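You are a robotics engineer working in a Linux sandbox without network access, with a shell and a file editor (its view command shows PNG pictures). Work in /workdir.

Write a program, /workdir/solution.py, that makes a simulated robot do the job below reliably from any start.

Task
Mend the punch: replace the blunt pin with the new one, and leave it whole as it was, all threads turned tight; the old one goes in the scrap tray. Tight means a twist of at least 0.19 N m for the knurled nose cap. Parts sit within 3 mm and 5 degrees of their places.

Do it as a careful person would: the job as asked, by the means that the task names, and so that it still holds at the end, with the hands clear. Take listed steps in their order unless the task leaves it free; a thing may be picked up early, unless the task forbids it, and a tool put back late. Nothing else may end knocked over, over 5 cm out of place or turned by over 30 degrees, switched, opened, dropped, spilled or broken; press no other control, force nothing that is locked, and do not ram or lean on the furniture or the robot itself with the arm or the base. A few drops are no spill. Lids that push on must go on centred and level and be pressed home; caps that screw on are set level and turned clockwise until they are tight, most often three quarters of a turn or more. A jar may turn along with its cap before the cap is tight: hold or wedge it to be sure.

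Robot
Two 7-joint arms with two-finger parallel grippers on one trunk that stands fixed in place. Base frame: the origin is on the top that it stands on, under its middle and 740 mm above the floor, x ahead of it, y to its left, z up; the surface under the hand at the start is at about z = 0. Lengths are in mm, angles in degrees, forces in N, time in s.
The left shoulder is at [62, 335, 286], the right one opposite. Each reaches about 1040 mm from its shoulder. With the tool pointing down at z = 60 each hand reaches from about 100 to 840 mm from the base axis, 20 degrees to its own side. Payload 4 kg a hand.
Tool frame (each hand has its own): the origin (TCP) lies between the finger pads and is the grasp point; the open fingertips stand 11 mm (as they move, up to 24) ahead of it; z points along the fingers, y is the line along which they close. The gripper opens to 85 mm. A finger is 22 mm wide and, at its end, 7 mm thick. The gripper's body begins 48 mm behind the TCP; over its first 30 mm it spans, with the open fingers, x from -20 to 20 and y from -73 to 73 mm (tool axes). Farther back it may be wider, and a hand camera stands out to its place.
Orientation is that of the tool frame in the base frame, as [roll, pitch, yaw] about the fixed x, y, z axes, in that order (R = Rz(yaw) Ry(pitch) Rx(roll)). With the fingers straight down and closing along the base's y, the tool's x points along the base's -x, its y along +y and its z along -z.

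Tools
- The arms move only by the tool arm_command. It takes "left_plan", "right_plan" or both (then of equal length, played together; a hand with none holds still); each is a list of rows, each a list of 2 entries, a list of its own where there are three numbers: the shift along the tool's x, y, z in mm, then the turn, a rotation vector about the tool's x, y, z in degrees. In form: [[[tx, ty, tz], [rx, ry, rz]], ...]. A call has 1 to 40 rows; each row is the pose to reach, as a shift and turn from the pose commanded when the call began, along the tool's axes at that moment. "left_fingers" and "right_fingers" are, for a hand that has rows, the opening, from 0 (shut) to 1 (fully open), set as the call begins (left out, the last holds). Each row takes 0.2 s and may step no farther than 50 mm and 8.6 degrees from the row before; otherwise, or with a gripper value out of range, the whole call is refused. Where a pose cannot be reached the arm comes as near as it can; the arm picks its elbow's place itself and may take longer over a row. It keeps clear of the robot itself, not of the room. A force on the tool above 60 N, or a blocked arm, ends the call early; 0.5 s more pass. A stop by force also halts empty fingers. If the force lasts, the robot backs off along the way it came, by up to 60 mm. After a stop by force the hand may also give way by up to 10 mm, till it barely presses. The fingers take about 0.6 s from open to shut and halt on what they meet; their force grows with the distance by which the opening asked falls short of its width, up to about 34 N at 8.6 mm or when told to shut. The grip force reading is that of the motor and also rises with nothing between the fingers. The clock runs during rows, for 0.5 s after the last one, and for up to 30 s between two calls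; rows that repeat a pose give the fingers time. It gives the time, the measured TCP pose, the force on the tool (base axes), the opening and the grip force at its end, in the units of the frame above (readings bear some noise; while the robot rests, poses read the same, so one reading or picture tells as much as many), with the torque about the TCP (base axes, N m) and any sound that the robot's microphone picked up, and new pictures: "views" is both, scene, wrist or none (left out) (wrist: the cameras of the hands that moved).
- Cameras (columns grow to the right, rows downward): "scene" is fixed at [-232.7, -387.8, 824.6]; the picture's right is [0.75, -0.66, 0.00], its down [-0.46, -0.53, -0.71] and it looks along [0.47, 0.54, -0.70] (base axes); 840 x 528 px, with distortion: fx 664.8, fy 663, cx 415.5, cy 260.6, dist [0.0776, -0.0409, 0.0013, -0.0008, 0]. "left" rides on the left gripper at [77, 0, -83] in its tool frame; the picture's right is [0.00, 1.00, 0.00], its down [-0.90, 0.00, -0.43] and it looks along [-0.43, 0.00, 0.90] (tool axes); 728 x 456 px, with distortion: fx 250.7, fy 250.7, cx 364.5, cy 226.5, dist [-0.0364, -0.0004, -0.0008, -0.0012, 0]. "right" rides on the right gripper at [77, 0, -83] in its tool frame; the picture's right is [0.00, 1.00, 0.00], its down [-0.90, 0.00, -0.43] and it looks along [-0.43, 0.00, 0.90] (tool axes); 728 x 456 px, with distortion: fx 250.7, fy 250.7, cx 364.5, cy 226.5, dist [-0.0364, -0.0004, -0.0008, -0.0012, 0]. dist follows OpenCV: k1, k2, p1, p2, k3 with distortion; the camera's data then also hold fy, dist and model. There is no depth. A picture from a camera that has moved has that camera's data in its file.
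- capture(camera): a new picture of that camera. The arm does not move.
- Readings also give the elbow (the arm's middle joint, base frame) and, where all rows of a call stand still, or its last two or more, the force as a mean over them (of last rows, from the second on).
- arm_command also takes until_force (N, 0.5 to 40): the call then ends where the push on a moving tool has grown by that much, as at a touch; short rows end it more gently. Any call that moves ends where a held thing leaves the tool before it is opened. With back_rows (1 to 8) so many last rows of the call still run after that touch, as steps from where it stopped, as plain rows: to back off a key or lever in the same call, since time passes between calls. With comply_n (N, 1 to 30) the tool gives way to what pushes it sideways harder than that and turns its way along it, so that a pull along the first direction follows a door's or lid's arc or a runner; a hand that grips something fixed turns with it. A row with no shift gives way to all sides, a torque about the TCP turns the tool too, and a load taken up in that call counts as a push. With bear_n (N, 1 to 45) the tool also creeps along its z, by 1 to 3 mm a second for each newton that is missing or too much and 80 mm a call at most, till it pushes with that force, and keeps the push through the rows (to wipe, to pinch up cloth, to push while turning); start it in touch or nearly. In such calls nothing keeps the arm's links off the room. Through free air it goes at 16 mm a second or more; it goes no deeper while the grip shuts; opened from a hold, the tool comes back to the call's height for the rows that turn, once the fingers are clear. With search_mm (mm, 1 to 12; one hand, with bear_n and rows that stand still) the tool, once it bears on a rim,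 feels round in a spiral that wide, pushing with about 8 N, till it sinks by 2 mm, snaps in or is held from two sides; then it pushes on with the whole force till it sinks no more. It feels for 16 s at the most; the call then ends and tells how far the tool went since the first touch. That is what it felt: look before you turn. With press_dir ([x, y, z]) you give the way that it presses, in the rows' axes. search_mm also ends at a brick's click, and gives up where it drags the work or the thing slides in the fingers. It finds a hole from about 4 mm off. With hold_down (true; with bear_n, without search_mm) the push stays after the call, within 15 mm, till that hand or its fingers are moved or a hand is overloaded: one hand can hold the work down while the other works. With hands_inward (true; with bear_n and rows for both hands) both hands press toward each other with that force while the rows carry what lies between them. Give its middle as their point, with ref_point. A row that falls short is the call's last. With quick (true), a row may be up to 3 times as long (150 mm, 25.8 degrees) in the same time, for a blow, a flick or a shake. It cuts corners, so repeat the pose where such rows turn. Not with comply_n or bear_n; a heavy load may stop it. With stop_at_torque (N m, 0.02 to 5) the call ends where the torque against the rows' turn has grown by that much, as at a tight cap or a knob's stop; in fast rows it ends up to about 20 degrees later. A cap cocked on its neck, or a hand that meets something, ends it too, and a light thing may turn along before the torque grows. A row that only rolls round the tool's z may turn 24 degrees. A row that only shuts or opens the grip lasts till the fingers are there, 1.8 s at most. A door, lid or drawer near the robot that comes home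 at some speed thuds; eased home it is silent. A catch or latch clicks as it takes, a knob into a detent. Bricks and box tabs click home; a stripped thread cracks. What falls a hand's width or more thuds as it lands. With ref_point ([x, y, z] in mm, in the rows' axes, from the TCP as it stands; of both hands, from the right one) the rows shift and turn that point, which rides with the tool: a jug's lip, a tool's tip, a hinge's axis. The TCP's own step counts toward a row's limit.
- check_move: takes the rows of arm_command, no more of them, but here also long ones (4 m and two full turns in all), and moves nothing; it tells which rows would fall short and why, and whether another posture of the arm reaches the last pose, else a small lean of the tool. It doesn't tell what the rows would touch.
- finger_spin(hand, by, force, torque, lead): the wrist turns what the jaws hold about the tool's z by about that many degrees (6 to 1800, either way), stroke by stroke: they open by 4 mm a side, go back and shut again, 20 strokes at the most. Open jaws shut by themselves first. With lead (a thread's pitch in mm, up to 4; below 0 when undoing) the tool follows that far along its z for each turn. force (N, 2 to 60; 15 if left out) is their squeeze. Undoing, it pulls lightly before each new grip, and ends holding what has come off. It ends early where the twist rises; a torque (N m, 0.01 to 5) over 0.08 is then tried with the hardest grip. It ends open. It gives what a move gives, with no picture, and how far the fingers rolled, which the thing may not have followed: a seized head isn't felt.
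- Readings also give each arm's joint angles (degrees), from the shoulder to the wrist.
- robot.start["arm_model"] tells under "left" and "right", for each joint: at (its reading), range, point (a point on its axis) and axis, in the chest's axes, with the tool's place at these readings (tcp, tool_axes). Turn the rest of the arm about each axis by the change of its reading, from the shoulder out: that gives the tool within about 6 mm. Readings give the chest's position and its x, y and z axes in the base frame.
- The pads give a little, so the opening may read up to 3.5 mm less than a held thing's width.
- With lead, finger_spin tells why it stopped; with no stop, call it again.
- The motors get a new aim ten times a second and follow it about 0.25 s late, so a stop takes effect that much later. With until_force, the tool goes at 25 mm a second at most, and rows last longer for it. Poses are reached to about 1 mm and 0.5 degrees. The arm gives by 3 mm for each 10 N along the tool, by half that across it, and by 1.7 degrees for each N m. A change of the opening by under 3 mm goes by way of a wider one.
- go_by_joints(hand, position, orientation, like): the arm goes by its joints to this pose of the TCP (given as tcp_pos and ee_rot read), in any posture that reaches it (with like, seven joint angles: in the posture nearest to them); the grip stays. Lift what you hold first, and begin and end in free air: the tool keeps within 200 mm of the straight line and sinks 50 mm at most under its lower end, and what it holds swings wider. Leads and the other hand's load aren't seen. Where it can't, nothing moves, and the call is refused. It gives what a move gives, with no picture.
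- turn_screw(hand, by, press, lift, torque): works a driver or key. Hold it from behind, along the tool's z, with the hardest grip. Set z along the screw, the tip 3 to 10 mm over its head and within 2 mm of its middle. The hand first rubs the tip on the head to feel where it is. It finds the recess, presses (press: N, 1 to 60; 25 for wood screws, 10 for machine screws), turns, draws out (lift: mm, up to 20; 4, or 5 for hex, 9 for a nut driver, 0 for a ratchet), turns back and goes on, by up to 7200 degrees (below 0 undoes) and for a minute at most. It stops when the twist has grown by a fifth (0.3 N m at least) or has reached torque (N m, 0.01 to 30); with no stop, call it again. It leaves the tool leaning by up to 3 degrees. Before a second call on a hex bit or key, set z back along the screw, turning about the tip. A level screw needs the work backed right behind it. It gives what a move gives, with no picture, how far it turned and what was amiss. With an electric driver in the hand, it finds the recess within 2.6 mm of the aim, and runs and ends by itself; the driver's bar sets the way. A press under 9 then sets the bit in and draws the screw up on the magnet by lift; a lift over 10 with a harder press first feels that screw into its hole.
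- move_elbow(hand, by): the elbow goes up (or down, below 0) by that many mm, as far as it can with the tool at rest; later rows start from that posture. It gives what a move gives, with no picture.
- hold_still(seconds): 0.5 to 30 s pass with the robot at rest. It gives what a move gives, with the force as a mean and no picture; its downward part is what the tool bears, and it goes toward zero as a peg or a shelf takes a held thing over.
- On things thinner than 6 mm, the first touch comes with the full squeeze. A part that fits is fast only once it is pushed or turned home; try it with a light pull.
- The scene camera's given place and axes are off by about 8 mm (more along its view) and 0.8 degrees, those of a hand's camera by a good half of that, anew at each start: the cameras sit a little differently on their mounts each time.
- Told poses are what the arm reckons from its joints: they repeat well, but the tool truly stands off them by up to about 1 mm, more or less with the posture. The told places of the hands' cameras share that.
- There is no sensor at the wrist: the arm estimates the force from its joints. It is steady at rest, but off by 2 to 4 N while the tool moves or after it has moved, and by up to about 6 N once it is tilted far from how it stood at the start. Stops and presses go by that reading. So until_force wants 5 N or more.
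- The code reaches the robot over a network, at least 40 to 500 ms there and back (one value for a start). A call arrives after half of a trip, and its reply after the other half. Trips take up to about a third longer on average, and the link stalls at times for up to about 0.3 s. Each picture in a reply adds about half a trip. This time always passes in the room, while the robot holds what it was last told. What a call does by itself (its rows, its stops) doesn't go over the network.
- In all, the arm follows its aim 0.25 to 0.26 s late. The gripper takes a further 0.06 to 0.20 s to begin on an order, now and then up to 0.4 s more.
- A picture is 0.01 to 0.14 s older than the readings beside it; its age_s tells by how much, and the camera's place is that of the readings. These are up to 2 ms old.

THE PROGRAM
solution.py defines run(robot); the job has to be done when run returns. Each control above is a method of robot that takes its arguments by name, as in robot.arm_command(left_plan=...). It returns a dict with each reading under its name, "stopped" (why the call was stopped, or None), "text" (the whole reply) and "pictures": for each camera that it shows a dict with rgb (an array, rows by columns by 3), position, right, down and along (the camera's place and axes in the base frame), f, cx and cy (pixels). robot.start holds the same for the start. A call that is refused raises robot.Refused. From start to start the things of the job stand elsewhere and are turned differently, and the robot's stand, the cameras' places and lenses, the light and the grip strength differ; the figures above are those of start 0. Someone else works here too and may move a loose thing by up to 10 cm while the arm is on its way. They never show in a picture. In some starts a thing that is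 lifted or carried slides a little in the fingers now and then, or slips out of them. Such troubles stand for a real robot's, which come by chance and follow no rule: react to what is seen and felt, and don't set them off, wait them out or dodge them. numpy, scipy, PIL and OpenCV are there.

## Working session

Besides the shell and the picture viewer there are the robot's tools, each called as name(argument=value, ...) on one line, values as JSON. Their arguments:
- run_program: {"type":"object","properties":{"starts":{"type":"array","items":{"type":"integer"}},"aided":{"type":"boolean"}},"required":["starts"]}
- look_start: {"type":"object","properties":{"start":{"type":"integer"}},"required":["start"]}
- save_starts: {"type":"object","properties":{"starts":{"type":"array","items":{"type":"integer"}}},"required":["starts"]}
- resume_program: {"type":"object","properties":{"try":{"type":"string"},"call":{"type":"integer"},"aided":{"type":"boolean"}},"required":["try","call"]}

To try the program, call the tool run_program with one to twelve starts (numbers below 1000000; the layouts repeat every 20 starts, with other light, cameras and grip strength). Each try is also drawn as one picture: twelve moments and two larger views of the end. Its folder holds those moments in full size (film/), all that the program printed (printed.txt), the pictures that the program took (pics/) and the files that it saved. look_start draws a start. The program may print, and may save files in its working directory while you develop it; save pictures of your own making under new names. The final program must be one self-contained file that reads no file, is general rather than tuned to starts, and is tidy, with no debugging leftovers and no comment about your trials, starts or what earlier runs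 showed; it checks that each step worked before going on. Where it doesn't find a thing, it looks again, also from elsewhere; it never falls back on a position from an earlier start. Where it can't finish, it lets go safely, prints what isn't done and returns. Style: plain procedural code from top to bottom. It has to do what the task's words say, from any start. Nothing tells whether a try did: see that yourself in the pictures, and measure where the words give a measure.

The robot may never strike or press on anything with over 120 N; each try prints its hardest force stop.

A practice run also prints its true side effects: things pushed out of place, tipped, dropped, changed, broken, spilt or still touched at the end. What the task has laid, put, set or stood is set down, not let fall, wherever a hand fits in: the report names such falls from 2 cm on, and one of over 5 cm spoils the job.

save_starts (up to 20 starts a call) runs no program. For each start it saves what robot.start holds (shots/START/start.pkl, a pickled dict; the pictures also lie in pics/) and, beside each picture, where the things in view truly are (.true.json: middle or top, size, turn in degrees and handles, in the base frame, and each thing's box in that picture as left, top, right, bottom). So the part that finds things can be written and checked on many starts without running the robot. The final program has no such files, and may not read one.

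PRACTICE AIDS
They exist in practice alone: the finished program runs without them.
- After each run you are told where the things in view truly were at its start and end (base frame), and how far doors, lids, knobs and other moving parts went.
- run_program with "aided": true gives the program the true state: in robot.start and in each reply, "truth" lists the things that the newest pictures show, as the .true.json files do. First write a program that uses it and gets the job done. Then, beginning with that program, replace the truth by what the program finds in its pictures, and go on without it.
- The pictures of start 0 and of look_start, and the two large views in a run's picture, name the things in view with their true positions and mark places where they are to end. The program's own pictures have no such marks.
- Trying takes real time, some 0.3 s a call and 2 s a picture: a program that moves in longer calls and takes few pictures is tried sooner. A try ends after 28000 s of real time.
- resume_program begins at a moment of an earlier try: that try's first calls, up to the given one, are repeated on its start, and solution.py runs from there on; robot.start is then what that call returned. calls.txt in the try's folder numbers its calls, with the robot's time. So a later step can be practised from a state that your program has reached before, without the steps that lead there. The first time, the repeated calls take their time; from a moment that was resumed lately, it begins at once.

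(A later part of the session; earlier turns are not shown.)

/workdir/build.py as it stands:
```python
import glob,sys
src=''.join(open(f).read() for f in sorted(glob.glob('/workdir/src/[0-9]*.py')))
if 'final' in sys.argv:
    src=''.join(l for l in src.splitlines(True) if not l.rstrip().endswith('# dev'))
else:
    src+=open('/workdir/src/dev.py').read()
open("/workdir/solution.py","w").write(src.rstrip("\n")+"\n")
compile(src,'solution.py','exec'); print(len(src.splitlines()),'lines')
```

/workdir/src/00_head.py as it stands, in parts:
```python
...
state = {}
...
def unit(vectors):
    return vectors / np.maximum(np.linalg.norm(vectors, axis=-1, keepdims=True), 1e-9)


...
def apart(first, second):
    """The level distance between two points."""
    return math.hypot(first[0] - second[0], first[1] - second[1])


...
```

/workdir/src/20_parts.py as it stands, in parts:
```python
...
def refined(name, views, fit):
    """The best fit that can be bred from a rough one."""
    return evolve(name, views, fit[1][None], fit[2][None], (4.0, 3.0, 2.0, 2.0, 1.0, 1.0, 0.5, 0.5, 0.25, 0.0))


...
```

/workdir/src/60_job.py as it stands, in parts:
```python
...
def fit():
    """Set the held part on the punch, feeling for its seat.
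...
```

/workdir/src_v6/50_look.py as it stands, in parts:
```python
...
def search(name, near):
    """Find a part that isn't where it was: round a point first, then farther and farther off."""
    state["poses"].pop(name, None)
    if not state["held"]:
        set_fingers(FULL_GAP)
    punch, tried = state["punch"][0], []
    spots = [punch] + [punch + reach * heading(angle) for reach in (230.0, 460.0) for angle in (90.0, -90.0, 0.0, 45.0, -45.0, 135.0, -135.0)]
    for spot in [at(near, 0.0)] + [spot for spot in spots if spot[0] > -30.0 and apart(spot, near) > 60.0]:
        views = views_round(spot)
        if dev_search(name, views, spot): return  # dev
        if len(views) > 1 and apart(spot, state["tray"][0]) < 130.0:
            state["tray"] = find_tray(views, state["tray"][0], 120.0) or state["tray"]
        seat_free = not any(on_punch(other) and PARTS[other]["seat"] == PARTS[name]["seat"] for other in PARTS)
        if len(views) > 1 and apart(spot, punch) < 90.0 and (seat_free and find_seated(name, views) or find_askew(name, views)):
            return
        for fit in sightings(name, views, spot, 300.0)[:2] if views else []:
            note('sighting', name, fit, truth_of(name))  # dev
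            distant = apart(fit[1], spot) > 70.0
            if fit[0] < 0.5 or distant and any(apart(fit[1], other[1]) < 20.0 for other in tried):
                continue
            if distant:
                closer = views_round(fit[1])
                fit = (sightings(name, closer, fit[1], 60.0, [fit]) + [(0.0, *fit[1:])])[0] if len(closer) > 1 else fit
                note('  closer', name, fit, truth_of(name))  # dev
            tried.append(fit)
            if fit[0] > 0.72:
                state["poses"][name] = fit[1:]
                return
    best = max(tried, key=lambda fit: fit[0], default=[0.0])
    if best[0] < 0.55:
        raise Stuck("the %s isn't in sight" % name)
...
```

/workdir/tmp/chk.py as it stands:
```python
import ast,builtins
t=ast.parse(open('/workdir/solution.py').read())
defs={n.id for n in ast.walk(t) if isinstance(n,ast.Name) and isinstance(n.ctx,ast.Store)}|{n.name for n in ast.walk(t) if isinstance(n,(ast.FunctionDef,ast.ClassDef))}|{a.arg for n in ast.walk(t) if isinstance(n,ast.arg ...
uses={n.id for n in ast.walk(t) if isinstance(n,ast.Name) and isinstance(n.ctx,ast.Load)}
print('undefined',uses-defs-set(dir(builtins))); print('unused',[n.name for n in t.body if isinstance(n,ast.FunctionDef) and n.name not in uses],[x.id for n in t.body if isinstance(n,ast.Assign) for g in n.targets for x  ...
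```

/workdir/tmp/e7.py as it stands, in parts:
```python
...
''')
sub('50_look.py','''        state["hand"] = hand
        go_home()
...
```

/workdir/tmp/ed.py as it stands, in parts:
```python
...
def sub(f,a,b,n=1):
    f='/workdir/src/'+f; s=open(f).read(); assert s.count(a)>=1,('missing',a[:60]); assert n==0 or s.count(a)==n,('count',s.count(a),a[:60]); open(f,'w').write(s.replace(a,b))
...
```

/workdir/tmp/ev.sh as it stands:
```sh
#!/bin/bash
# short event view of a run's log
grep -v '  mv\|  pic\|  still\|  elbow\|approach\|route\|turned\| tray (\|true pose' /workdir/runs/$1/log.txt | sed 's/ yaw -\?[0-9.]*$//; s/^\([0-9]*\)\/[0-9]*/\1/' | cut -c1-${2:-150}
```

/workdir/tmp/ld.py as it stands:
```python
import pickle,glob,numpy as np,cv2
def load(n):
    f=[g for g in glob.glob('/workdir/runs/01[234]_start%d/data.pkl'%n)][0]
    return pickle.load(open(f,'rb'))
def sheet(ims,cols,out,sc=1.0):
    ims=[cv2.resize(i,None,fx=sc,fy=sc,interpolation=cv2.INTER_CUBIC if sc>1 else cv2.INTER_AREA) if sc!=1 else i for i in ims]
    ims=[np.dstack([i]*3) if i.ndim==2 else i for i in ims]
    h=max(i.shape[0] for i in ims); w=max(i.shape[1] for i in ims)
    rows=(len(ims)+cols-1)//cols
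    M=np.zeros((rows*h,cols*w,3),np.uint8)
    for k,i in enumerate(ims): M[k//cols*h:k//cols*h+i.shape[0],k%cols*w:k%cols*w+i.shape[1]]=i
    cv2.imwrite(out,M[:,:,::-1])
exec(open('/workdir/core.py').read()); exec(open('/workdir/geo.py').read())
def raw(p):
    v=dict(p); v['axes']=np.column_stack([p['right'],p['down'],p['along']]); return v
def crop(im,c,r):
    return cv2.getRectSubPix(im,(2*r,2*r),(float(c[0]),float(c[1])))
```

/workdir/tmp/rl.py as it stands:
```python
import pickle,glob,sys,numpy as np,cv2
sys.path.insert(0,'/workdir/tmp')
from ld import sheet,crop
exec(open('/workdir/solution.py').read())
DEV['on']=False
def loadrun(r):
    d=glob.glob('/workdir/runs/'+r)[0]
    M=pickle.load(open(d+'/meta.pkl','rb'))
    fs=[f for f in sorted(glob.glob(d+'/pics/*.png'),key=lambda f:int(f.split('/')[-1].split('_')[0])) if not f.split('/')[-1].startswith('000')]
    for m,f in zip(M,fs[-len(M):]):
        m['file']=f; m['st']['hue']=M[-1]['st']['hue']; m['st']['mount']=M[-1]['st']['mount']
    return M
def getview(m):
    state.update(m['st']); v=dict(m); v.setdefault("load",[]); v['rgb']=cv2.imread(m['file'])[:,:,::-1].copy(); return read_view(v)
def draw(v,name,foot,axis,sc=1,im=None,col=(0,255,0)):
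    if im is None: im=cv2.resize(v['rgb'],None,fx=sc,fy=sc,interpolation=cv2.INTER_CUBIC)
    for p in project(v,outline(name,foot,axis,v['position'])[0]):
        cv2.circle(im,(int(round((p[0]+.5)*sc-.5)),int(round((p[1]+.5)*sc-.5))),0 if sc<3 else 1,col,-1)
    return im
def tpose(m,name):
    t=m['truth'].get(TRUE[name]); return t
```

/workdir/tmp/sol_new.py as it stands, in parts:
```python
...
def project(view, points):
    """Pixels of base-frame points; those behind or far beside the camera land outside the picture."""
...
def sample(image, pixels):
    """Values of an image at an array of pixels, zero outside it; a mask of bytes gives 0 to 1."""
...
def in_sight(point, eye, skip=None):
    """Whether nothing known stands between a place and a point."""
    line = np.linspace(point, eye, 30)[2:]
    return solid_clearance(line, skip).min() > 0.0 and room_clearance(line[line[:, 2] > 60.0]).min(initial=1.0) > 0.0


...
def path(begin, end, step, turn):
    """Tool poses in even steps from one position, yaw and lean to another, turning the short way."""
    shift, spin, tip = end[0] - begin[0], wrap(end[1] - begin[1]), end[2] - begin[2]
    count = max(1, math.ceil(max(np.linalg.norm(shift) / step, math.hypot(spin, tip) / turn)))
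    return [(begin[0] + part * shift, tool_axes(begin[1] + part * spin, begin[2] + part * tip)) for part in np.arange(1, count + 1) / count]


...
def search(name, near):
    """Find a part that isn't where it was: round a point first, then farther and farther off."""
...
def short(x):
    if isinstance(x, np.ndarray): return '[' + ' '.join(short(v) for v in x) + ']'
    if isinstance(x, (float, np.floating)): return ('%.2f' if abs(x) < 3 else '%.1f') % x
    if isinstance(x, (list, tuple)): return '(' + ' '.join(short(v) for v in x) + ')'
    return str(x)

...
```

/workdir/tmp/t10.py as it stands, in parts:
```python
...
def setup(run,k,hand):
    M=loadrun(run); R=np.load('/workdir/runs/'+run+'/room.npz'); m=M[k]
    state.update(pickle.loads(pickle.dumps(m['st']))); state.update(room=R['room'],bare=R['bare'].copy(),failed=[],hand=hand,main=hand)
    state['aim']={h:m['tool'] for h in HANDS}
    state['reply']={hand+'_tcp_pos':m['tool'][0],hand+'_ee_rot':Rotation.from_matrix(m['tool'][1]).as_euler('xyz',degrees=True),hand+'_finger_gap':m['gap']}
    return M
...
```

View /workdir/tmp/v.png

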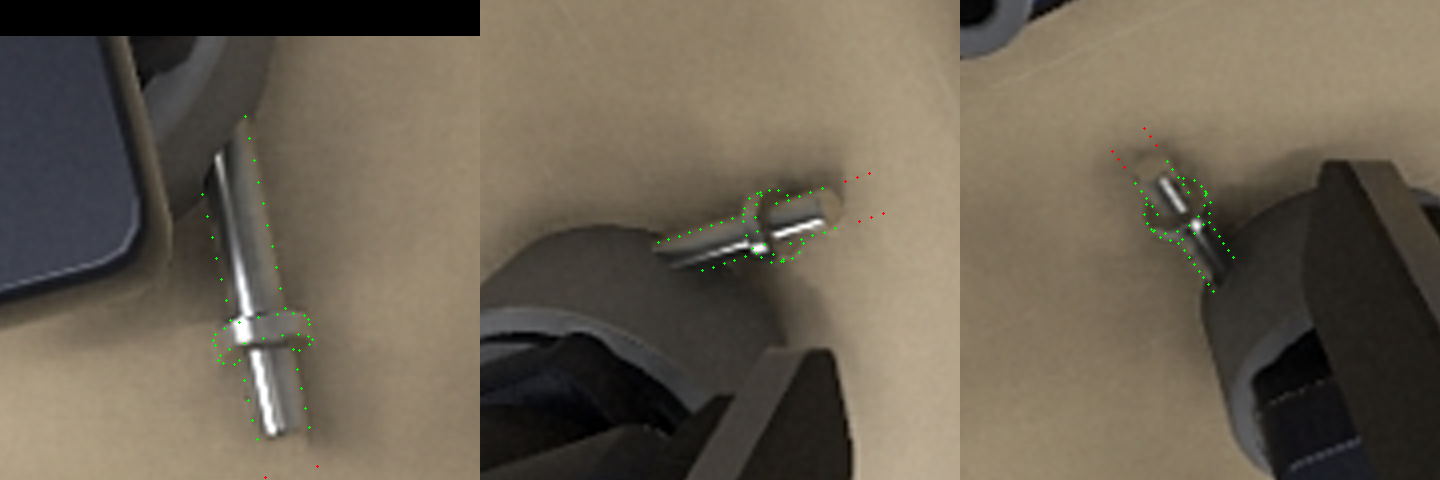

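```bash
cd /workdir && cat > tmp/u_all.py <<'E'
exec(open('/workdir/tmp/rl.py').read())
exec(open('/workdir/tmp/t10.py').read().split("if __name__")[0].split('\n',1)[1])
import re
from multiprocessing import Pool
cv2.setNumThreads(1)
def f(run):
    S=pickle.load(open('/workdir/runs/%s/searches.pkl'%run,'rb')); M=loadrun(run)
    S=[s for s in S if s['name']=='new pin' and s['truth'] and s['truth']['tilt']>80]
    t=np.array(S[0]['truth']['centre']); S=[s for s in S if apart(s['truth']['centre'],t)<5]
    idx=[i for i in range(S[0]['idx'][0],S[-1]['idx'][-1]+1) if M[i]['hand']==M[S[0]['idx'][0]]['hand']]
    V=[getview(M[i]) for i in idx]; s=S[0]; setup(run,s['idx'][-1],'left'); state.update(poses=s['poses'],punch=s['punch'],tray=s['tray'])
    C=[]
    for l in open('/workdir/runs/%s/log.txt'%run):
        m=re.search(r'(sighting|closer) new pin \(([-.\d]+) \[([^]]*)\] \[([^]]*)\]',l)
        if m and float(m[2])>=.5:
            c=(float(m[2]),np.array(m[3].split(),float),unit(np.array(m[4].split(),float)))
            if not any(apart(c[1],d[1])<20 for d in C): C.append(c)
    out=['## %s %d views'%(run,len(V))]
    for c in C:
        F=sorted([v for v in V if sample(v["free"], project(v, c[1])) > 0.5 and in_sight(c[1], v["position"])],key=lambda v:apart(v['position'],c[1]))
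        r=[refined('new pin',F[:n],c) for n in (3,6,10)] if F else []
        out.append('%s %s %s n=%d'%('TRUE ' if apart(c[1],t)<15 else 'false',short(c[1]),[(round(float(x[0]),2),round(apart(x[1],t))) if apart(c[1],t)<15 else round(float(x[0]),2) for x in r],len(F)))
    return '\n'.join(out)
with Pool(2) as p:
    for o in p.imap(f,['049_start534','049_start554','049_start594','049_start492','048_start454','048_start494']): print(o,flush=True)
E
time python tmp/u_all.py
```

```text
## 049_start534 38 views
TRUE  [77.3 -14.9 8.7] [(0.63, 5), (0.5, 3), (0.56, 3)] n=21
false [225.9 -133.3 8.7] [0.37, 0.35, 0.38] n=26
false [286.7 -195.9 8.7] [0.41, 0.35, 0.33] n=21
false [285.8 -239.4 8.7] [0.41, 0.35, 0.34] n=20
false [91.3 22.8 40.6] [0.25, 0.14, 0.16] n=20
false [303.5 290.4 8.7] [0.19, 0.3, 0.21] n=14
false [303.6 254.1 8.7] [0.34, 0.29, 0.2] n=14
## 049_start554 45 views
TRUE  [58.9 37.0 8.7] [(0.71, 2), (0.63, 2), (0.65, 2)] n=21
false [240.8 -134.4 8.7] [0.36, 0.37, 0.38] n=27
false [303.9 268.7 8.7] [0.38, 0.4, 0.29] n=14
false [285.1 -222.7 8.7] [0.41, 0.42, 0.45] n=21
false [171.2 -194.9 19.4] [0.3, 0.3, 0.37] n=25
false [290.0 -176.5 8.7] [0.43, 0.46, 0.47] n=27
## 049_start594 44 views
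false [225.1 -135.4 8.7] [0.41, 0.46, 0.41] n=33
TRUE  [83.1 23.1 8.7] [(0.77, 1), (0.7, 1), (0.69, 1)] n=25
false [286.1 -209.6 8.7] [0.47, 0.47, 0.47] n=25
false [284.0 -183.1 8.7] [0.51, 0.44, 0.55] n=31
false [223.6 -16.5 20.7] [0.29, 0.25, 0.17] n=30
false [314.9 268.6 8.7] [0.3, 0.34, 0.29] n=15
## 049_start492 53 views
false [223.9 -141.9 8.7] [0.38, 0.39, 0.47] n=36
false [69.8 -26.1 40.0] [0.33, 0.12, 0.13] n=20
TRUE  [37.4 -57.3 8.7] [(0.59, 2), (0.62, 1), (0.62, 1)] n=19
false [307.1 273.4 8.7] [0.4, 0.34, 0.35] n=18
false [285.1 -217.8 8.7] [0.49, 0.47, 0.51] n=29
false [283.2 -193.2 8.7] [0.48, 0.51, 0.49] n=30
false [331.4 156.8 40.0] [0.08, 0.05, 0.04] n=17
false [141.5 708.9 8.7] [0.11, 0.11, 0.11] n=2
false [288.4 -168.5 8.7] [0.48, 0.49, 0.56] n=33
## 048_start454 45 views
TRUE  [87.9 1.61 8.7] [(0.49, 1), (0.58, 1), (0.65, 1)] n=28
false [304.3 275.1 8.7] [0.27, 0.25, 0.28] n=19
false [285.9 -197.3 8.7] [0.36, 0.36, 0.35] n=23
false [44.6 -19.4 8.7] [0.63, 0.65, 0.7] n=20
false [236.5 -283.4 8.7] [0.43, 0.35, 0.4] n=19
## 048_start494 9 views
TRUE  [63.1 35.4 8.7] [(0.64, 2), (0.64, 2), (0.64, 2)] n=3
false [-33.4 31.7 8.7] [] n=0
false [34.8 -32.0 14.8] [0.5, 0.5, 0.5] n=2
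false [27.8 41.6 8.7] [0.49, 0.47, 0.47] n=4
false [284.6 -230.4 8.7] [0.33, 0.31, 0.31] n=5
false [192.1 -137.9 15.7] [0.46, 0.46, 0.46] n=3
false [272.8 250.0 8.7] [0.41, 0.4, 0.4] n=4
false [311.5 284.6 8.7] [0.31, 0.31, 0.31] n=2
real	0m24.119s
user	0m41.745s
sys	0m3.763s
```

```bash
cd /workdir && python - <<'E'
import sys; sys.path.insert(0,'tmp')
from ed import *
sub('50_look.py','punch, tried = state["punch"][0], []','punch, followed, tried = state["punch"][0], [], []')
sub('50_look.py','distant and any(apart(fit[1], other[1]) < 20.0 for other in tried):','distant and any(apart(fit[1], place) < 20.0 for place in followed):')
sub('50_look.py','''            if distant:
                closer''','''            if distant:
                followed.append(fit[1])
                closer''')
E
python build.py; python tmp/chk.py; sed -n '/^def search/,/^def check_tray/p' src/50_look.py
```

```text
1719 lines
undefined set()
unused [] []
def search(name, near):
    """Find a part that isn't where it was: round a point first, then farther and farther off."""
    state["poses"].pop(name, None)
    if not state["held"]:
        set_fingers(FULL_GAP)
    punch, followed, tried = state["punch"][0], [], []
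    spots = [punch] + [punch + reach * heading(angle) for reach in (230.0, 460.0) for angle in (90.0, -90.0, 0.0, 45.0, -45.0, 135.0, -135.0)]
    for spot in [at(near, 0.0)] + [spot for spot in spots if spot[0] > -30.0 and apart(spot, near) > 60.0]:
        views = views_round(spot)
        if dev_search(name, views, spot): return  # dev
        if len(views) > 1 and apart(spot, state["tray"][0]) < 130.0:
            state["tray"] = find_tray(views, state["tray"][0], 120.0) or state["tray"]
        seat_free = not any(on_punch(other) and PARTS[other]["seat"] == PARTS[name]["seat"] for other in PARTS)
        if len(views) > 1 and apart(spot, punch) < 90.0 and (seat_free and find_seated(name, views) or find_askew(name, views)):
            return
        for fit in sightings(name, views, spot, 300.0)[:2] if views else []:
            note('sighting', name, fit, truth_of(name))  # dev
            distant = apart(fit[1], spot) > 70.0
            if fit[0] < 0.5 or distant and any(apart(fit[1], place) < 20.0 for place in followed):
                continue
            if distant:
                followed.append(fit[1])
                closer = views_round(fit[1])
                fit = (sightings(name, closer, fit[1], 60.0, [fit]) + [(0.0, *fit[1:])])[0] if len(closer) > 1 else fit
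                note('  closer', name, fit, truth_of(name))  # dev
            tried.append(fit)
            if fit[0] > 0.72:
                state["poses"][name] = fit[1:]
                return
    best = max(tried, key=lambda fit: fit[0], default=[0.0])
    if best[0] < 0.55:
        raise Stuck("the %s isn't in sight" % name)
    state["poses"][name] = best[1:]


def check_tray():
```

run_program(starts=[614,634,654,512], aided=true)

```text
start 614: the program ran to its end; ended at 444 s after 264 calls; force stops 0; side effects: none; picture: runs/050_start614/film.png
truly, at the start (base frame, mm): new pin middle [115.0, 26.0, 40.0], turned -36.0 degrees; knurled nose cap middle [203.0, 30.0, 94.0], turned -90.0 degrees; blunt pin middle [203.0, 30.0, 97.0], turned -90.0 degrees; scrap tray top [228.0, -210.0, 4.0], turned -90.0 degrees; marking punch leaflet middle [576.0, 49.0, 133.0], turned -79.0 degrees; scrap tray middle [228.0, -210.0, 14.0], turned -90.0 degrees
truly, at the end (base frame, mm): new pin middle [203.0, 30.0, 97.0], turned 40.0 degrees; green die spring middle [354.0, 155.0, 11.0], turned -90.0 degrees; bronze guide bush middle [204.0, 181.0, 8.0], turned -90.0 degrees; knurled nose cap middle [329.0, 31.0, 29.0], turned -100.0 degrees; blunt pin middle [211.0, -212.0, 13.0], turned 6.0 degrees; scrap tray top [228.0, -210.0, 4.0], turned -90.0 degrees; scrap tray middle [228.0, -210.0, 14.0], turned -90.0 degrees; marking punch leaflet middle [576.0, 49.0, 133.0], turned -79.0 degrees
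The punch is mended and the old pin is in the scrap tray.

start 634: the program ran to its end; ended at 566 s after 295 calls; force stops 0; side effects: none; picture: runs/050_start634/film.png
truly, at the start (base frame, mm): new pin middle [115.0, 26.0, 40.0], turned -36.0 degrees; knurled nose cap middle [203.0, 30.0, 94.0], turned -90.0 degrees; blunt pin middle [203.0, 30.0, 97.0], turned -90.0 degrees; scrap tray top [228.0, -210.0, 4.0], turned -90.0 degrees; marking punch leaflet middle [576.0, 49.0, 133.0], turned -79.0 degrees; scrap tray middle [228.0, -210.0, 14.0], turned -90.0 degrees
truly, at the end (base frame, mm): new pin middle [203.0, 30.0, 97.0], turned -50.0 degrees; green die spring middle [328.0, 131.0, 11.0], turned -90.0 degrees; bronze guide bush middle [204.0, 180.0, 8.0], turned -90.0 degrees; knurled nose cap middle [298.0, -1.0, 19.0], turned -41.0 degrees; blunt pin middle [226.0, -204.0, 13.0], turned 176.0 degrees; scrap tray top [228.0, -210.0, 4.0], turned -90.0 degrees; scrap tray middle [228.0, -210.0, 14.0], turned -90.0 degrees; marking punch leaflet middle [576.0, 49.0, 133.0], turned -79.0 degrees
The punch is mended and the old pin is in the scrap tray.

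start 654: the program ran to its end; ended at 399 s after 220 calls; force stops 0; side effects: none; picture: runs/050_start654/film.png
truly, at the start (base frame, mm): new pin middle [115.0, 26.0, 40.0], turned -36.0 degrees; knurled nose cap middle [203.0, 30.0, 94.0], turned -90.0 degrees; blunt pin middle [203.0, 30.0, 97.0], turned -90.0 degrees; scrap tray top [228.0, -210.0, 4.0], turned -90.0 degrees; marking punch leaflet middle [576.0, 49.0, 133.0], turned -79.0 degrees; scrap tray middle [228.0, -210.0, 14.0], turned -90.0 degrees
truly, at the end (base frame, mm): new pin middle [203.0, 30.0, 97.0], turned -101.0 degrees; green die spring middle [353.0, 156.0, 11.0], turned -90.0 degrees; bronze guide bush middle [204.0, 181.0, 8.0], turned -90.0 degrees; knurled nose cap middle [330.0, 28.0, 29.0], turned -99.0 degrees; blunt pin middle [233.0, -207.0, 13.0], turned -12.0 degrees; scrap tray top [228.0, -210.0, 4.0], turned -90.0 degrees; scrap tray middle [228.0, -210.0, 14.0], turned -90.0 degrees; marking punch leaflet middle [576.0, 49.0, 133.0], turned -79.0 degrees
The punch is mended and the old pin is in the scrap tray.

start 512: the program ran to its end; ended at 785 s after 588 calls; force stops 0; side effects: none; picture: runs/050_start512/film.png
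truly, at the start (base frame, mm): new pin middle [82.0, -20.0, 40.0], turned 161.0 degrees; knurled nose cap middle [203.0, 30.0, 94.0], turned -90.0 degrees; blunt pin middle [203.0, 30.0, 97.0], turned -90.0 degrees; scrap tray top [228.0, -210.0, 4.0], turned -90.0 degrees; marking punch leaflet middle [534.0, -21.0, 133.0], turned -92.0 degrees; scrap tray middle [228.0, -210.0, 14.0], turned -90.0 degrees
truly, at the end (base frame, mm): new pin middle [34.0, -54.0, 9.0], turned 121.0 degrees; green die spring middle [353.0, 155.0, 11.0], turned -90.0 degrees; bronze guide bush middle [203.0, 179.0, 8.0], turned -90.0 degrees; knurled nose cap middle [329.0, 28.0, 29.0], turned -102.0 degrees; blunt pin middle [232.0, -208.0, 13.0], turned -16.0 degrees; scrap tray top [228.0, -210.0, 4.0], turned -90.0 degrees; marking punch leaflet middle [534.0, -21.0, 133.0], turned -92.0 degrees; scrap tray middle [228.0, -210.0, 14.0], turned -90.0 degrees
Stopped: the new pin isn't in sight. Not done: fit the new pin.
```

```bash
cd /workdir && bash tmp/ev.sh 050_start512 120 | awk '/===== fit the new/{p=1} p' | grep 'sighting\|closer' | sed 's/new pin //; s/TRUE.*//' | head -30; echo '{}' > tmp/dev.json; python build.py final && python tmp/chk.py; grep -n -i 'dev\b\|note(\|truth\|open(' solution.py; cp solution.py tmp/final_051.py; md5sum solution.py; diff tmp/final_041.py solution.py
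```

```text
298 sighting (0.66 [265.4 263.6 17.9] [0.01 -1.00 -0.05]) 
316   closer (0.32 [215.7 198.6 40.0] [0.00 0.00 1.00]) 
316 sighting (0.59 [223.5 -140.3 8.7] [-0.99 -0.08 -0.10]) 
330   closer (0.40 [228.5 -141.7 8.7] [-0.99 -0.06 -0.10]) 
354 sighting (0.49 [243.0 -133.6 8.7] [-0.98 -0.16 -0.10]) 
354 sighting (0.48 [59.4 -34.7 40.0] [0.00 0.00 1.00]) 
384 sighting (0.46 [429.2 97.1 8.7] [0.19 0.98 -0.10]) 
384 sighting (0.43 [439.2 201.4 40.0] [0.00 0.00 1.00]) 
400 sighting (0.50 [35.2 -60.6 8.7] [-0.83 -0.55 -0.10]) 
439   closer (0.48 [28.9 -49.4 8.7] [-0.80 -0.59 -0.10]) 
439 sighting (0.50 [35.2 -60.5 8.7] [-0.83 -0.55 -0.10]) 
462 sighting (0.74 [306.1 274.5 8.7] [-0.05 -0.99 -0.10]) 
486   closer (0.35 [309.1 288.2 8.7] [0.04 -0.99 -0.10]) 
486 sighting (0.60 [286.0 -224.3 8.7] [-0.14 -0.99 -0.10]) 
501   closer (0.48 [283.6 -224.1 8.7] [-0.02 -1.00 -0.10]) 
527 sighting (0.82 [283.9 -182.9 8.7] [-0.06 0.99 -0.10]) 
543   closer (0.50 [283.6 -230.3 8.7] [0.01 1.00 -0.10]) 
543 sighting (0.54 [311.9 263.4 21.0] [-0.01 -1.00 -0.01]) 
561 sighting (0.51 [287.5 -229.1 8.7] [-0.21 -0.97 -0.10]) 
561 sighting (0.41 [43.0 -53.7 8.7] [-0.77 -0.64 -0.10]) 
606 sighting (0.49 [195.2 88.3 20.7] [-0.99 -0.03 -0.10]) 
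606 sighting (0.49 [214.7 87.0 20.7] [-0.99 0.11 -0.10]) 
633 sighting (0.64 [34.1 -54.8 8.7] [-0.81 -0.58 -0.10]) 
633 sighting (0.63 [34.2 -54.9 8.7] [-0.82 -0.57 -0.10]) 
685 sighting (0.45 [531.7 710.4 8.7] [-1.00 -0.02 -0.10]) 
685 sighting (0.45 [531.6 710.3 8.7] [-1.00 -0.02 -0.10]) 
710 sighting (0.44 [427.4 -247.0 44.5] [0.06 -0.42 0.91]) 
710 sighting (0.41 [229.2 -285.4 8.7] [0.99 0.08 -0.10]) 
735 sighting (0.51 [300.0 293.9 8.7] [0.02 -1.00 -0.10]) 
750   closer (0.17 [299.7 320.2 40.0] [0.00 0.00 1.00]) 
1558 lines
undefined set()
unused ['run'] []
eeb457a16575b5388ea7d9c7aba278f1  solution.py
28c28
< SAFE_HEIGHT, REAR_LIMIT, FULL_GAP = 92.0, -190.0, 85.0
---
> SAFE_HEIGHT, REAR_LIMIT, STAND_RADIUS, FULL_GAP = 92.0, -190.0, 49.0, 85.0
41,42c41,42
<     "old pin": dict(PIN, profile=PIN_TAIL + [(74, 6), (79, 3.5)], length=79.0, grips=(22.0, 6.0, -3.0, -33.0), colour="dark"),
<     "new pin": dict(PIN, profile=PIN_TAIL + [(68, 6), (80, 0.8)], length=80.0, grips=(8.0, -3.0, 18.0), colour="steel"),
---
>     "old pin": dict(PIN, profile=PIN_TAIL + [(74, 6), (79, 3.5)], length=79.0, grips=(22.0, 6.0, -3.0, -37.0), colour="dark"),
>     "new pin": dict(PIN, profile=PIN_TAIL + [(68, 6), (80, 0.8)], length=80.0, grips=(8.0, -3.0, 18.0, -37.0), colour="steel"),
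388c388,390
<     return pixels, project(view, places + tangents @ frames) - pixels, weights[np.round(angles / 5.0).astype(int)]
---
>     runs = project(view, places + tangents @ frames) - pixels
>     pixels[under_stand(places)] = -1000.0
>     return pixels, runs, weights[np.round(angles / 5.0).astype(int)]
461c463
<     """Whether a pose keeps a part out of all other things."""
---
>     """Whether a pose keeps a part out of all other things; one end may be under the robot's stand."""
463c465,466
<     return min(solid_clearance(points, name).min(), room_clearance(points).min()) > 2.0
---
>     points = points[~under_stand(points, 2.0)]
>     return not under_stand(middle, 8.0) and min(solid_clearance(points, name).min(), room_clearance(points).min()) > 2.0
508a512,516
> def under_stand(points, margin=0.0):
>     """Whether points are hidden by the foot of the robot's stand."""
>     return np.hypot(points[..., 0], points[..., 1]) < STAND_RADIUS + margin
> 
> 
556c564
<     rods = [(punch[0], UP, 15.0, 76.0), (np.zeros(3), UP, 49.0, 83.0), (105.0 * UP, np.array([-0.26, 0.0, 0.966]), 25.0, 700.0)]
---
>     rods = [(punch[0], UP, 15.0, 76.0), (np.zeros(3), UP, STAND_RADIUS, 83.0), (105.0 * UP, np.array([-0.26, 0.0, 0.966]), 25.0, 700.0)]
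1014c1022
<     punch, tried = state["punch"][0], []
---
>     punch, followed, tried = state["punch"][0], [], []
1025c1033
<             if fit[0] < 0.5 or distant and any(apart(fit[1], other[1]) < 20.0 for other in tried):
---
>             if fit[0] < 0.5 or distant and any(apart(fit[1], place) < 20.0 for place in followed):
1027a1036
>                 followed.append(fit[1])
1070c1079,1080
<     local = (middle - 17.0 * axis + np.linspace(-9.0, 9.0, 3)[:, None] * np.cross(axis, axes[:, 1]) - position) @ axes
---
>     collar = [middle + along * axis + across * np.cross(axis, axes[:, 1]) for along in (-21.0, -17.0) for across in (-9.0, 0.0, 9.0)]
>     local = (np.array(collar) - position) @ axes
```

run_program(starts=[120,121,122,123,124,125,126,127,128,129], aided=false)

```text
start 120: the program ran to its end; ended at 580 s after 288 calls; force stops 0; side effects: none; picture: runs/051_start120/film.png
truly, at the start (base frame, mm): new pin middle [112.0, 82.0, 40.0], turned -89.0 degrees; knurled nose cap middle [203.0, 80.0, 94.0], turned -90.0 degrees; blunt pin middle [203.0, 80.0, 97.0], turned -90.0 degrees; scrap tray top [228.0, -160.0, 4.0], turned -90.0 degrees; marking punch leaflet middle [528.0, 160.0, 133.0], turned -95.0 degrees; scrap tray middle [228.0, -160.0, 14.0], turned -90.0 degrees
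truly, at the end (base frame, mm): new pin middle [203.0, 80.0, 97.0], turned -89.0 degrees; knurled nose cap middle [203.0, 80.0, 94.0], turned 89.0 degrees; blunt pin middle [223.0, -156.0, 13.0], turned -179.0 degrees; scrap tray top [228.0, -160.0, 4.0], turned -90.0 degrees; scrap tray middle [228.0, -160.0, 14.0], turned -90.0 degrees; marking punch leaflet middle [528.0, 160.0, 133.0], turned -95.0 degrees
The punch is mended and the old pin is in the scrap tray.

start 121: the program ran to its end; ended at 493 s after 291 calls; force stops 0; side effects: none; picture: runs/051_start121/film.png
truly, at the start (base frame, mm): new pin middle [188.0, -89.0, 40.0], turned -91.0 degrees; knurled nose cap middle [153.0, -20.0, 94.0], turned -90.0 degrees; blunt pin middle [153.0, -20.0, 97.0], turned -90.0 degrees; scrap tray top [178.0, -260.0, 4.0], turned -90.0 degrees; marking punch leaflet middle [494.0, -79.0, 133.0], turned -92.0 degrees; scrap tray middle [178.0, -260.0, 14.0], turned -90.0 degrees
truly, at the end (base frame, mm): new pin middle [153.0, -20.0, 97.0], turned -91.0 degrees; knurled nose cap middle [153.0, -20.0, 94.0], turned -94.0 degrees; blunt pin middle [173.0, -257.0, 13.0], turned 173.0 degrees; scrap tray top [178.0, -260.0, 4.0], turned -90.0 degrees; scrap tray middle [178.0, -260.0, 14.0], turned -90.0 degrees; marking punch leaflet middle [494.0, -79.0, 133.0], turned -92.0 degrees
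The punch is mended and the old pin is in the scrap tray.

start 122: the program ran to its end; ended at 632 s after 331 calls; force stops 0; side effects: none; picture: runs/051_start122/film.png
truly, at the start (base frame, mm): new pin middle [256.0, 208.0, 40.0], turned 126.0 degrees; knurled nose cap middle [203.0, -20.0, 94.0], turned -90.0 degrees; blunt pin middle [203.0, -20.0, 97.0], turned -90.0 degrees; scrap tray top [228.0, -260.0, 4.0], turned -90.0 degrees; marking punch leaflet middle [617.0, 113.0, 133.0], turned -85.0 degrees; scrap tray middle [228.0, -260.0, 14.0], turned -90.0 degrees
truly, at the end (base frame, mm): new pin middle [203.0, -20.0, 97.0], turned 126.0 degrees; knurled nose cap middle [203.0, -20.0, 94.0], turned 58.0 degrees; blunt pin middle [223.0, -258.0, 13.0], turned -179.0 degrees; scrap tray top [228.0, -260.0, 4.0], turned -90.0 degrees; scrap tray middle [228.0, -260.0, 14.0], turned -90.0 degrees
The punch is mended and the old pin is in the scrap tray.

start 123: the program ran to its end; ended at 602 s after 276 calls; force stops 0; side effects: none; picture: runs/051_start123/film.png
truly, at the start (base frame, mm): new pin middle [265.0, -2.0, 40.0], turned 69.0 degrees; knurled nose cap middle [253.0, -70.0, 94.0], turned -90.0 degrees; blunt pin middle [253.0, -70.0, 97.0], turned -90.0 degrees; scrap tray top [278.0, -310.0, 4.0], turned -90.0 degrees; marking punch leaflet middle [558.0, -35.0, 133.0], turned -97.0 degrees; scrap tray middle [278.0, -310.0, 14.0], turned -90.0 degrees
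truly, at the end (base frame, mm): new pin middle [253.0, -70.0, 97.0], turned 70.0 degrees; knurled nose cap middle [253.0, -70.0, 94.0], turned -103.0 degrees; blunt pin middle [283.0, -311.0, 13.0], turned 2.0 degrees; scrap tray top [278.0, -310.0, 4.0], turned -90.0 degrees; marking punch leaflet middle [558.0, -35.0, 133.0], turned -97.0 degrees; scrap tray middle [278.0, -310.0, 14.0], turned -90.0 degrees
The punch is mended and the old pin is in the scrap tray.

start 124: the program ran to its end; ended at 531 s after 279 calls; force stops 0; side effects: none; picture: runs/051_start124/film.png
truly, at the start (base frame, mm): new pin middle [150.0, 95.0, 40.0], turned 11.0 degrees; knurled nose cap middle [203.0, 130.0, 94.0], turned -90.0 degrees; blunt pin middle [203.0, 130.0, 97.0], turned -90.0 degrees; scrap tray top [228.0, -110.0, 4.0], turned -90.0 degrees; marking punch leaflet middle [581.0, 144.0, 133.0], turned -94.0 degrees; scrap tray middle [228.0, -110.0, 14.0], turned -90.0 degrees
truly, at the end (base frame, mm): new pin middle [203.0, 130.0, 97.0], turned 11.0 degrees; knurled nose cap middle [203.0, 130.0, 94.0], turned 90.0 degrees; blunt pin middle [227.0, -113.0, 13.0], turned 7.0 degrees; scrap tray top [228.0, -110.0, 4.0], turned -90.0 degrees; scrap tray middle [228.0, -110.0, 14.0], turned -90.0 degrees; marking punch leaflet middle [581.0, 144.0, 133.0], turned -94.0 degrees
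The punch is mended and the old pin is in the scrap tray.

start 125: the program ran to its end; ended at 562 s after 280 calls; force stops 0; side effects: none; picture: runs/051_start125/film.png
truly, at the start (base frame, mm): new pin middle [94.0, 125.0, 40.0], turned 45.0 degrees; knurled nose cap middle [203.0, 130.0, 94.0], turned -90.0 degrees; blunt pin middle [203.0, 130.0, 97.0], turned -90.0 degrees; scrap tray top [228.0, -110.0, 4.0], turned -90.0 degrees; marking punch leaflet middle [570.0, 29.0, 133.0], turned -85.0 degrees; scrap tray middle [228.0, -110.0, 14.0], turned -90.0 degrees
truly, at the end (base frame, mm): new pin middle [203.0, 130.0, 97.0], turned 45.0 degrees; knurled nose cap middle [203.0, 130.0, 94.0], turned 82.0 degrees; blunt pin middle [223.0, -113.0, 13.0], turned -12.0 degrees; scrap tray top [228.0, -110.0, 4.0], turned -90.0 degrees; scrap tray middle [228.0, -110.0, 14.0], turned -90.0 degrees; marking punch leaflet middle [570.0, 29.0, 133.0], turned -85.0 degrees
The punch is mended and the old pin is in the scrap tray.

start 126: the program ran to its end; ended at 586 s after 274 calls; force stops 0; side effects: none; picture: runs/051_start126/film.png
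truly, at the start (base frame, mm): new pin middle [155.0, 12.0, 40.0], turned -156.0 degrees; knurled nose cap middle [203.0, 80.0, 94.0], turned -90.0 degrees; blunt pin middle [203.0, 80.0, 97.0], turned -90.0 degrees; scrap tray top [228.0, -160.0, 4.0], turned -90.0 degrees; marking punch leaflet middle [557.0, -52.0, 133.0], turned -70.0 degrees; scrap tray middle [228.0, -160.0, 14.0], turned -90.0 degrees
truly, at the end (base frame, mm): new pin middle [203.0, 80.0, 97.0], turned -157.0 degrees; knurled nose cap middle [203.0, 80.0, 94.0], turned 90.0 degrees; blunt pin middle [245.0, -157.0, 13.0], turned 7.0 degrees; scrap tray top [228.0, -160.0, 4.0], turned -90.0 degrees; scrap tray middle [228.0, -160.0, 14.0], turned -90.0 degrees; marking punch leaflet middle [557.0, -52.0, 133.0], turned -70.0 degrees
The punch is mended and the old pin is in the scrap tray.

start 127: the program ran to its end; ended at 646 s after 281 calls; force stops 0; side effects: none; picture: runs/051_start127/film.png
truly, at the start (base frame, mm): new pin middle [286.0, 201.0, 40.0], turned -88.0 degrees; knurled nose cap middle [203.0, 130.0, 94.0], turned -90.0 degrees; blunt pin middle [203.0, 130.0, 97.0], turned -90.0 degrees; scrap tray top [228.0, -110.0, 4.0], turned -90.0 degrees; marking punch leaflet middle [555.0, 198.0, 133.0], turned -107.0 degrees; scrap tray middle [228.0, -110.0, 14.0], turned -90.0 degrees
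truly, at the end (base frame, mm): new pin middle [203.0, 130.0, 97.0], turned -88.0 degrees; knurled nose cap middle [203.0, 130.0, 94.0], turned -70.0 degrees; blunt pin middle [240.0, -119.0, 13.0], turned 155.0 degrees; scrap tray top [228.0, -110.0, 4.0], turned -90.0 degrees; scrap tray middle [228.0, -110.0, 14.0], turned -90.0 degrees; marking punch leaflet middle [555.0, 198.0, 133.0], turned -107.0 degrees
The punch is mended and the old pin is in the scrap tray.

start 128: the program ran to its end; ended at 547 s after 313 calls; force stops 0; side effects: none; picture: runs/051_start128/film.png
truly, at the start (base frame, mm): new pin middle [220.0, 51.0, 40.0], turned 156.0 degrees; knurled nose cap middle [153.0, -70.0, 94.0], turned -90.0 degrees; blunt pin middle [153.0, -70.0, 97.0], turned -90.0 degrees; marking punch leaflet middle [488.0, 10.0, 133.0], turned -104.0 degrees
truly, at the end (base frame, mm): new pin middle [153.0, -70.0, 97.0], turned 154.0 degrees; knurled nose cap middle [153.0, -70.0, 94.0], turned 121.0 degrees; blunt pin middle [180.0, -309.0, 13.0], turned -10.0 degrees; scrap tray top [178.0, -310.0, 4.0], turned -90.0 degrees; scrap tray middle [178.0, -310.0, 14.0], turned -90.0 degrees; marking punch leaflet middle [488.0, 10.0, 133.0], turned -104.0 degrees
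The punch is mended and the old pin is in the scrap tray.

start 129: the program ran to its end; ended at 490 s after 270 calls; force stops 0; side effects: none; picture: runs/051_start129/film.png
truly, at the start (base frame, mm): new pin middle [145.0, 19.0, 40.0], turned 177.0 degrees; knurled nose cap middle [253.0, -20.0, 94.0], turned -90.0 degrees; blunt pin middle [253.0, -20.0, 97.0], turned -90.0 degrees; scrap tray top [278.0, -260.0, 4.0], turned -90.0 degrees; marking punch leaflet middle [528.0, -105.0, 133.0], turned -106.0 degrees; scrap tray middle [278.0, -260.0, 14.0], turned -90.0 degrees
truly, at the end (base frame, mm): new pin middle [253.0, -20.0, 97.0], turned 177.0 degrees; knurled nose cap middle [253.0, -20.0, 94.0], turned 59.0 degrees; blunt pin middle [277.0, -257.0, 13.0], turned -4.0 degrees; scrap tray top [278.0, -260.0, 4.0], turned -90.0 degrees; marking punch leaflet middle [528.0, -105.0, 133.0], turned -106.0 degrees; scrap tray middle [278.0, -260.0, 14.0], turned -90.0 degrees
The punch is mended and the old pin is in the scrap tray.
```

run_program(starts=[130,131,132,133,134,135,136,137,138,139], aided=false)

```text
start 130: the program ran to its end; ended at 596 s after 289 calls; force stops 0; side effects: none; picture: runs/052_start130/film.png
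truly, at the start (base frame, mm): new pin middle [227.0, -87.0, 40.0], turned -170.0 degrees; knurled nose cap middle [153.0, -70.0, 94.0], turned -90.0 degrees; blunt pin middle [153.0, -70.0, 97.0], turned -90.0 degrees; scrap tray top [178.0, -310.0, 4.0], turned -90.0 degrees; marking punch leaflet middle [514.0, 45.0, 133.0], turned -93.0 degrees
truly, at the end (base frame, mm): new pin middle [153.0, -70.0, 97.0], turned -169.0 degrees; knurled nose cap middle [153.0, -70.0, 94.0], turned 65.0 degrees; blunt pin middle [181.0, -306.0, 13.0], turned -12.0 degrees; scrap tray top [178.0, -310.0, 4.0], turned -90.0 degrees; scrap tray middle [178.0, -310.0, 14.0], turned -90.0 degrees; marking punch leaflet middle [514.0, 45.0, 133.0], turned -93.0 degrees
The punch is mended and the old pin is in the scrap tray.

start 131: the program ran to its end; ended at 571 s after 289 calls; force stops 0; side effects: none; picture: runs/052_start131/film.png
truly, at the start (base frame, mm): new pin middle [482.0, -3.0, 40.0], turned -97.0 degrees; knurled nose cap middle [470.0, -97.0, 94.0], turned 0.0 degrees; blunt pin middle [470.0, -97.0, 97.0], turned 0.0 degrees; scrap tray top [710.0, -72.0, 4.0], turned 0.0 degrees; marking punch leaflet middle [452.0, 187.0, 133.0], turned -8.0 degrees; scrap tray middle [710.0, -72.0, 14.0], turned 0.0 degrees
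truly, at the end (base frame, mm): new pin middle [470.0, -97.0, 97.0], turned -98.0 degrees; knurled nose cap middle [470.0, -97.0, 94.0], turned -176.0 degrees; blunt pin middle [712.0, -62.0, 13.0], turned -89.0 degrees; scrap tray top [710.0, -72.0, 4.0], turned 0.0 degrees; marking punch leaflet middle [452.0, 187.0, 133.0], turned -8.0 degrees; scrap tray middle [710.0, -72.0, 14.0], turned 0.0 degrees
The punch is mended and the old pin is in the scrap tray.

start 132: the program ran to its end; ended at 692 s after 396 calls; force stops 0; side effects: none; picture: runs/052_start132/film.png
truly, at the start (base frame, mm): new pin middle [82.0, -20.0, 40.0], turned 161.0 degrees; knurled nose cap middle [203.0, 30.0, 94.0], turned -90.0 degrees; blunt pin middle [203.0, 30.0, 97.0], turned -90.0 degrees; scrap tray top [228.0, -210.0, 4.0], turned -90.0 degrees; marking punch leaflet middle [534.0, -21.0, 133.0], turned -92.0 degrees; scrap tray middle [228.0, -210.0, 14.0], turned -90.0 degrees
truly, at the end (base frame, mm): new pin middle [203.0, 30.0, 97.0], turned 162.0 degrees; knurled nose cap middle [203.0, 30.0, 94.0], turned 58.0 degrees; blunt pin middle [213.0, -204.0, 13.0], turned 2.0 degrees; scrap tray top [228.0, -210.0, 4.0], turned -90.0 degrees; scrap tray middle [228.0, -210.0, 14.0], turned -90.0 degrees; marking punch leaflet middle [534.0, -21.0, 133.0], turned -92.0 degrees
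The punch is mended and the old pin is in the scrap tray.

start 133: the program ran to its end; ended at 568 s after 286 calls; force stops 0; side effects: none; picture: runs/052_start133/film.png
truly, at the start (base frame, mm): new pin middle [215.0, 133.0, 40.0], turned 166.0 degrees; knurled nose cap middle [203.0, 30.0, 94.0], turned -90.0 degrees; blunt pin middle [203.0, 30.0, 97.0], turned -90.0 degrees; scrap tray top [228.0, -210.0, 4.0], turned -90.0 degrees; marking punch leaflet middle [506.0, -81.0, 133.0], turned -84.0 degrees; scrap tray middle [228.0, -210.0, 14.0], turned -90.0 degrees
truly, at the end (base frame, mm): new pin middle [203.0, 30.0, 97.0], turned 167.0 degrees; knurled nose cap middle [203.0, 30.0, 94.0], turned -96.0 degrees; blunt pin middle [215.0, -205.0, 13.0], turned -10.0 degrees; scrap tray top [228.0, -210.0, 4.0], turned -90.0 degrees; scrap tray middle [228.0, -210.0, 14.0], turned -90.0 degrees; marking punch leaflet middle [506.0, -81.0, 133.0], turned -84.0 degrees
The punch is mended and the old pin is in the scrap tray.

start 134: the program ran to its end; ended at 552 s after 265 calls; force stops 0; side effects: none; picture: runs/052_start134/film.png
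truly, at the start (base frame, mm): new pin middle [115.0, 26.0, 40.0], turned -36.0 degrees; knurled nose cap middle [203.0, 30.0, 94.0], turned -90.0 degrees; blunt pin middle [203.0, 30.0, 97.0], turned -90.0 degrees; scrap tray top [228.0, -210.0, 4.0], turned -90.0 degrees; marking punch leaflet middle [576.0, 49.0, 133.0], turned -79.0 degrees; scrap tray middle [228.0, -210.0, 14.0], turned -90.0 degrees
truly, at the end (base frame, mm): new pin middle [203.0, 30.0, 97.0], turned -36.0 degrees; knurled nose cap middle [203.0, 30.0, 94.0], turned -103.0 degrees; blunt pin middle [239.0, -203.0, 13.0], turned -161.0 degrees; scrap tray top [228.0, -210.0, 4.0], turned -90.0 degrees; scrap tray middle [228.0, -210.0, 14.0], turned -90.0 degrees; marking punch leaflet middle [576.0, 49.0, 133.0], turned -79.0 degrees
The punch is mended and the old pin is in the scrap tray.

start 135: the program ran to its end; ended at 502 s after 275 calls; force stops 0; side effects: none; picture: runs/052_start135/film.png
truly, at the start (base frame, mm): new pin middle [208.0, 136.0, 40.0], turned -63.0 degrees; knurled nose cap middle [253.0, -20.0, 94.0], turned -90.0 degrees; blunt pin middle [253.0, -20.0, 97.0], turned -90.0 degrees; scrap tray top [278.0, -260.0, 4.0], turned -90.0 degrees; marking punch leaflet middle [581.0, 3.0, 133.0], turned -93.0 degrees; scrap tray middle [278.0, -260.0, 14.0], turned -90.0 degrees
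truly, at the end (base frame, mm): new pin middle [253.0, -20.0, 97.0], turned -63.0 degrees; knurled nose cap middle [253.0, -20.0, 94.0], turned 58.0 degrees; blunt pin middle [287.0, -256.0, 13.0], turned -163.0 degrees; scrap tray top [278.0, -260.0, 4.0], turned -90.0 degrees; scrap tray middle [278.0, -260.0, 14.0], turned -90.0 degrees; marking punch leaflet middle [581.0, 3.0, 133.0], turned -93.0 degrees
The punch is mended and the old pin is in the scrap tray.

start 136: the program ran to its end; ended at 588 s after 270 calls; force stops 0; side effects: none; picture: runs/052_start136/film.png
truly, at the start (base frame, mm): new pin middle [269.0, 168.0, 40.0], turned -120.0 degrees; knurled nose cap middle [203.0, 80.0, 94.0], turned -90.0 degrees; blunt pin middle [203.0, 80.0, 97.0], turned -90.0 degrees; scrap tray top [228.0, -160.0, 4.0], turned -90.0 degrees; marking punch leaflet middle [467.0, -39.0, 133.0], turned -99.0 degrees; scrap tray middle [228.0, -160.0, 14.0], turned -90.0 degrees
truly, at the end (base frame, mm): new pin middle [203.0, 80.0, 97.0], turned -120.0 degrees; knurled nose cap middle [203.0, 80.0, 94.0], turned 90.0 degrees; blunt pin middle [225.0, -153.0, 13.0], turned -171.0 degrees; scrap tray top [228.0, -160.0, 4.0], turned -90.0 degrees; marking punch leaflet middle [467.0, -39.0, 133.0], turned -99.0 degrees; scrap tray middle [228.0, -160.0, 14.0], turned -90.0 degrees
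The punch is mended and the old pin is in the scrap tray.

start 137: the program ran to its end; ended at 538 s after 263 calls; force stops 0; side effects: none; picture: runs/052_start137/film.png
truly, at the start (base frame, mm): new pin middle [237.0, -1.0, 40.0], turned -128.0 degrees; knurled nose cap middle [253.0, -70.0, 94.0], turned -90.0 degrees; blunt pin middle [253.0, -70.0, 97.0], turned -90.0 degrees; scrap tray top [278.0, -310.0, 4.0], turned -90.0 degrees; marking punch leaflet middle [568.0, -26.0, 133.0], turned -75.0 degrees; scrap tray middle [278.0, -310.0, 14.0], turned -90.0 degrees
truly, at the end (base frame, mm): new pin middle [253.0, -70.0, 97.0], turned -128.0 degrees; knurled nose cap middle [253.0, -70.0, 94.0], turned 89.0 degrees; blunt pin middle [274.0, -308.0, 13.0], turned -170.0 degrees; scrap tray top [278.0, -310.0, 4.0], turned -90.0 degrees; scrap tray middle [278.0, -310.0, 14.0], turned -90.0 degrees; marking punch leaflet middle [568.0, -26.0, 133.0], turned -75.0 degrees
The punch is mended and the old pin is in the scrap tray.

start 138: the program ran to its end; ended at 539 s after 315 calls; force stops 0; side effects: none; picture: runs/052_start138/film.png
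truly, at the start (base frame, mm): new pin middle [244.0, 145.0, 40.0], turned 154.0 degrees; knurled nose cap middle [203.0, 30.0, 94.0], turned -90.0 degrees; blunt pin middle [203.0, 30.0, 97.0], turned -90.0 degrees; scrap tray top [228.0, -210.0, 4.0], turned -90.0 degrees; marking punch leaflet middle [490.0, 60.0, 133.0], turned -101.0 degrees; scrap tray middle [228.0, -210.0, 14.0], turned -90.0 degrees
truly, at the end (base frame, mm): new pin middle [203.0, 30.0, 97.0], turned 153.0 degrees; knurled nose cap middle [203.0, 30.0, 94.0], turned -104.0 degrees; blunt pin middle [234.0, -208.0, 13.0], turned -167.0 degrees; scrap tray top [228.0, -210.0, 4.0], turned -90.0 degrees; marking punch leaflet middle [490.0, 60.0, 133.0], turned -101.0 degrees; scrap tray middle [228.0, -210.0, 14.0], turned -90.0 degrees
The punch is mended and the old pin is in the scrap tray.

start 139: the program ran to its end; ended at 550 s after 290 calls; force stops 0; side effects: none; picture: runs/052_start139/film.png
truly, at the start (base frame, mm): new pin middle [222.0, 234.0, 9.0], turned -129.0 degrees; knurled nose cap middle [203.0, -70.0, 94.0], turned -90.0 degrees; blunt pin middle [203.0, -70.0, 97.0], turned -90.0 degrees; scrap tray top [228.0, -310.0, 4.0], turned -90.0 degrees; marking punch leaflet middle [551.0, -209.0, 133.0], turned -81.0 degrees; scrap tray middle [228.0, -310.0, 14.0], turned -90.0 degrees
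truly, at the end (base frame, mm): new pin middle [203.0, -70.0, 97.0], turned 34.0 degrees; knurled nose cap middle [203.0, -70.0, 94.0], turned -94.0 degrees; blunt pin middle [210.0, -305.0, 13.0], turned -25.0 degrees; scrap tray top [228.0, -310.0, 4.0], turned -90.0 degrees; scrap tray middle [228.0, -310.0, 14.0], turned -90.0 degrees; marking punch leaflet middle [551.0, -209.0, 133.0], turned -81.0 degrees
The punch is mended and the old pin is in the scrap tray.
```

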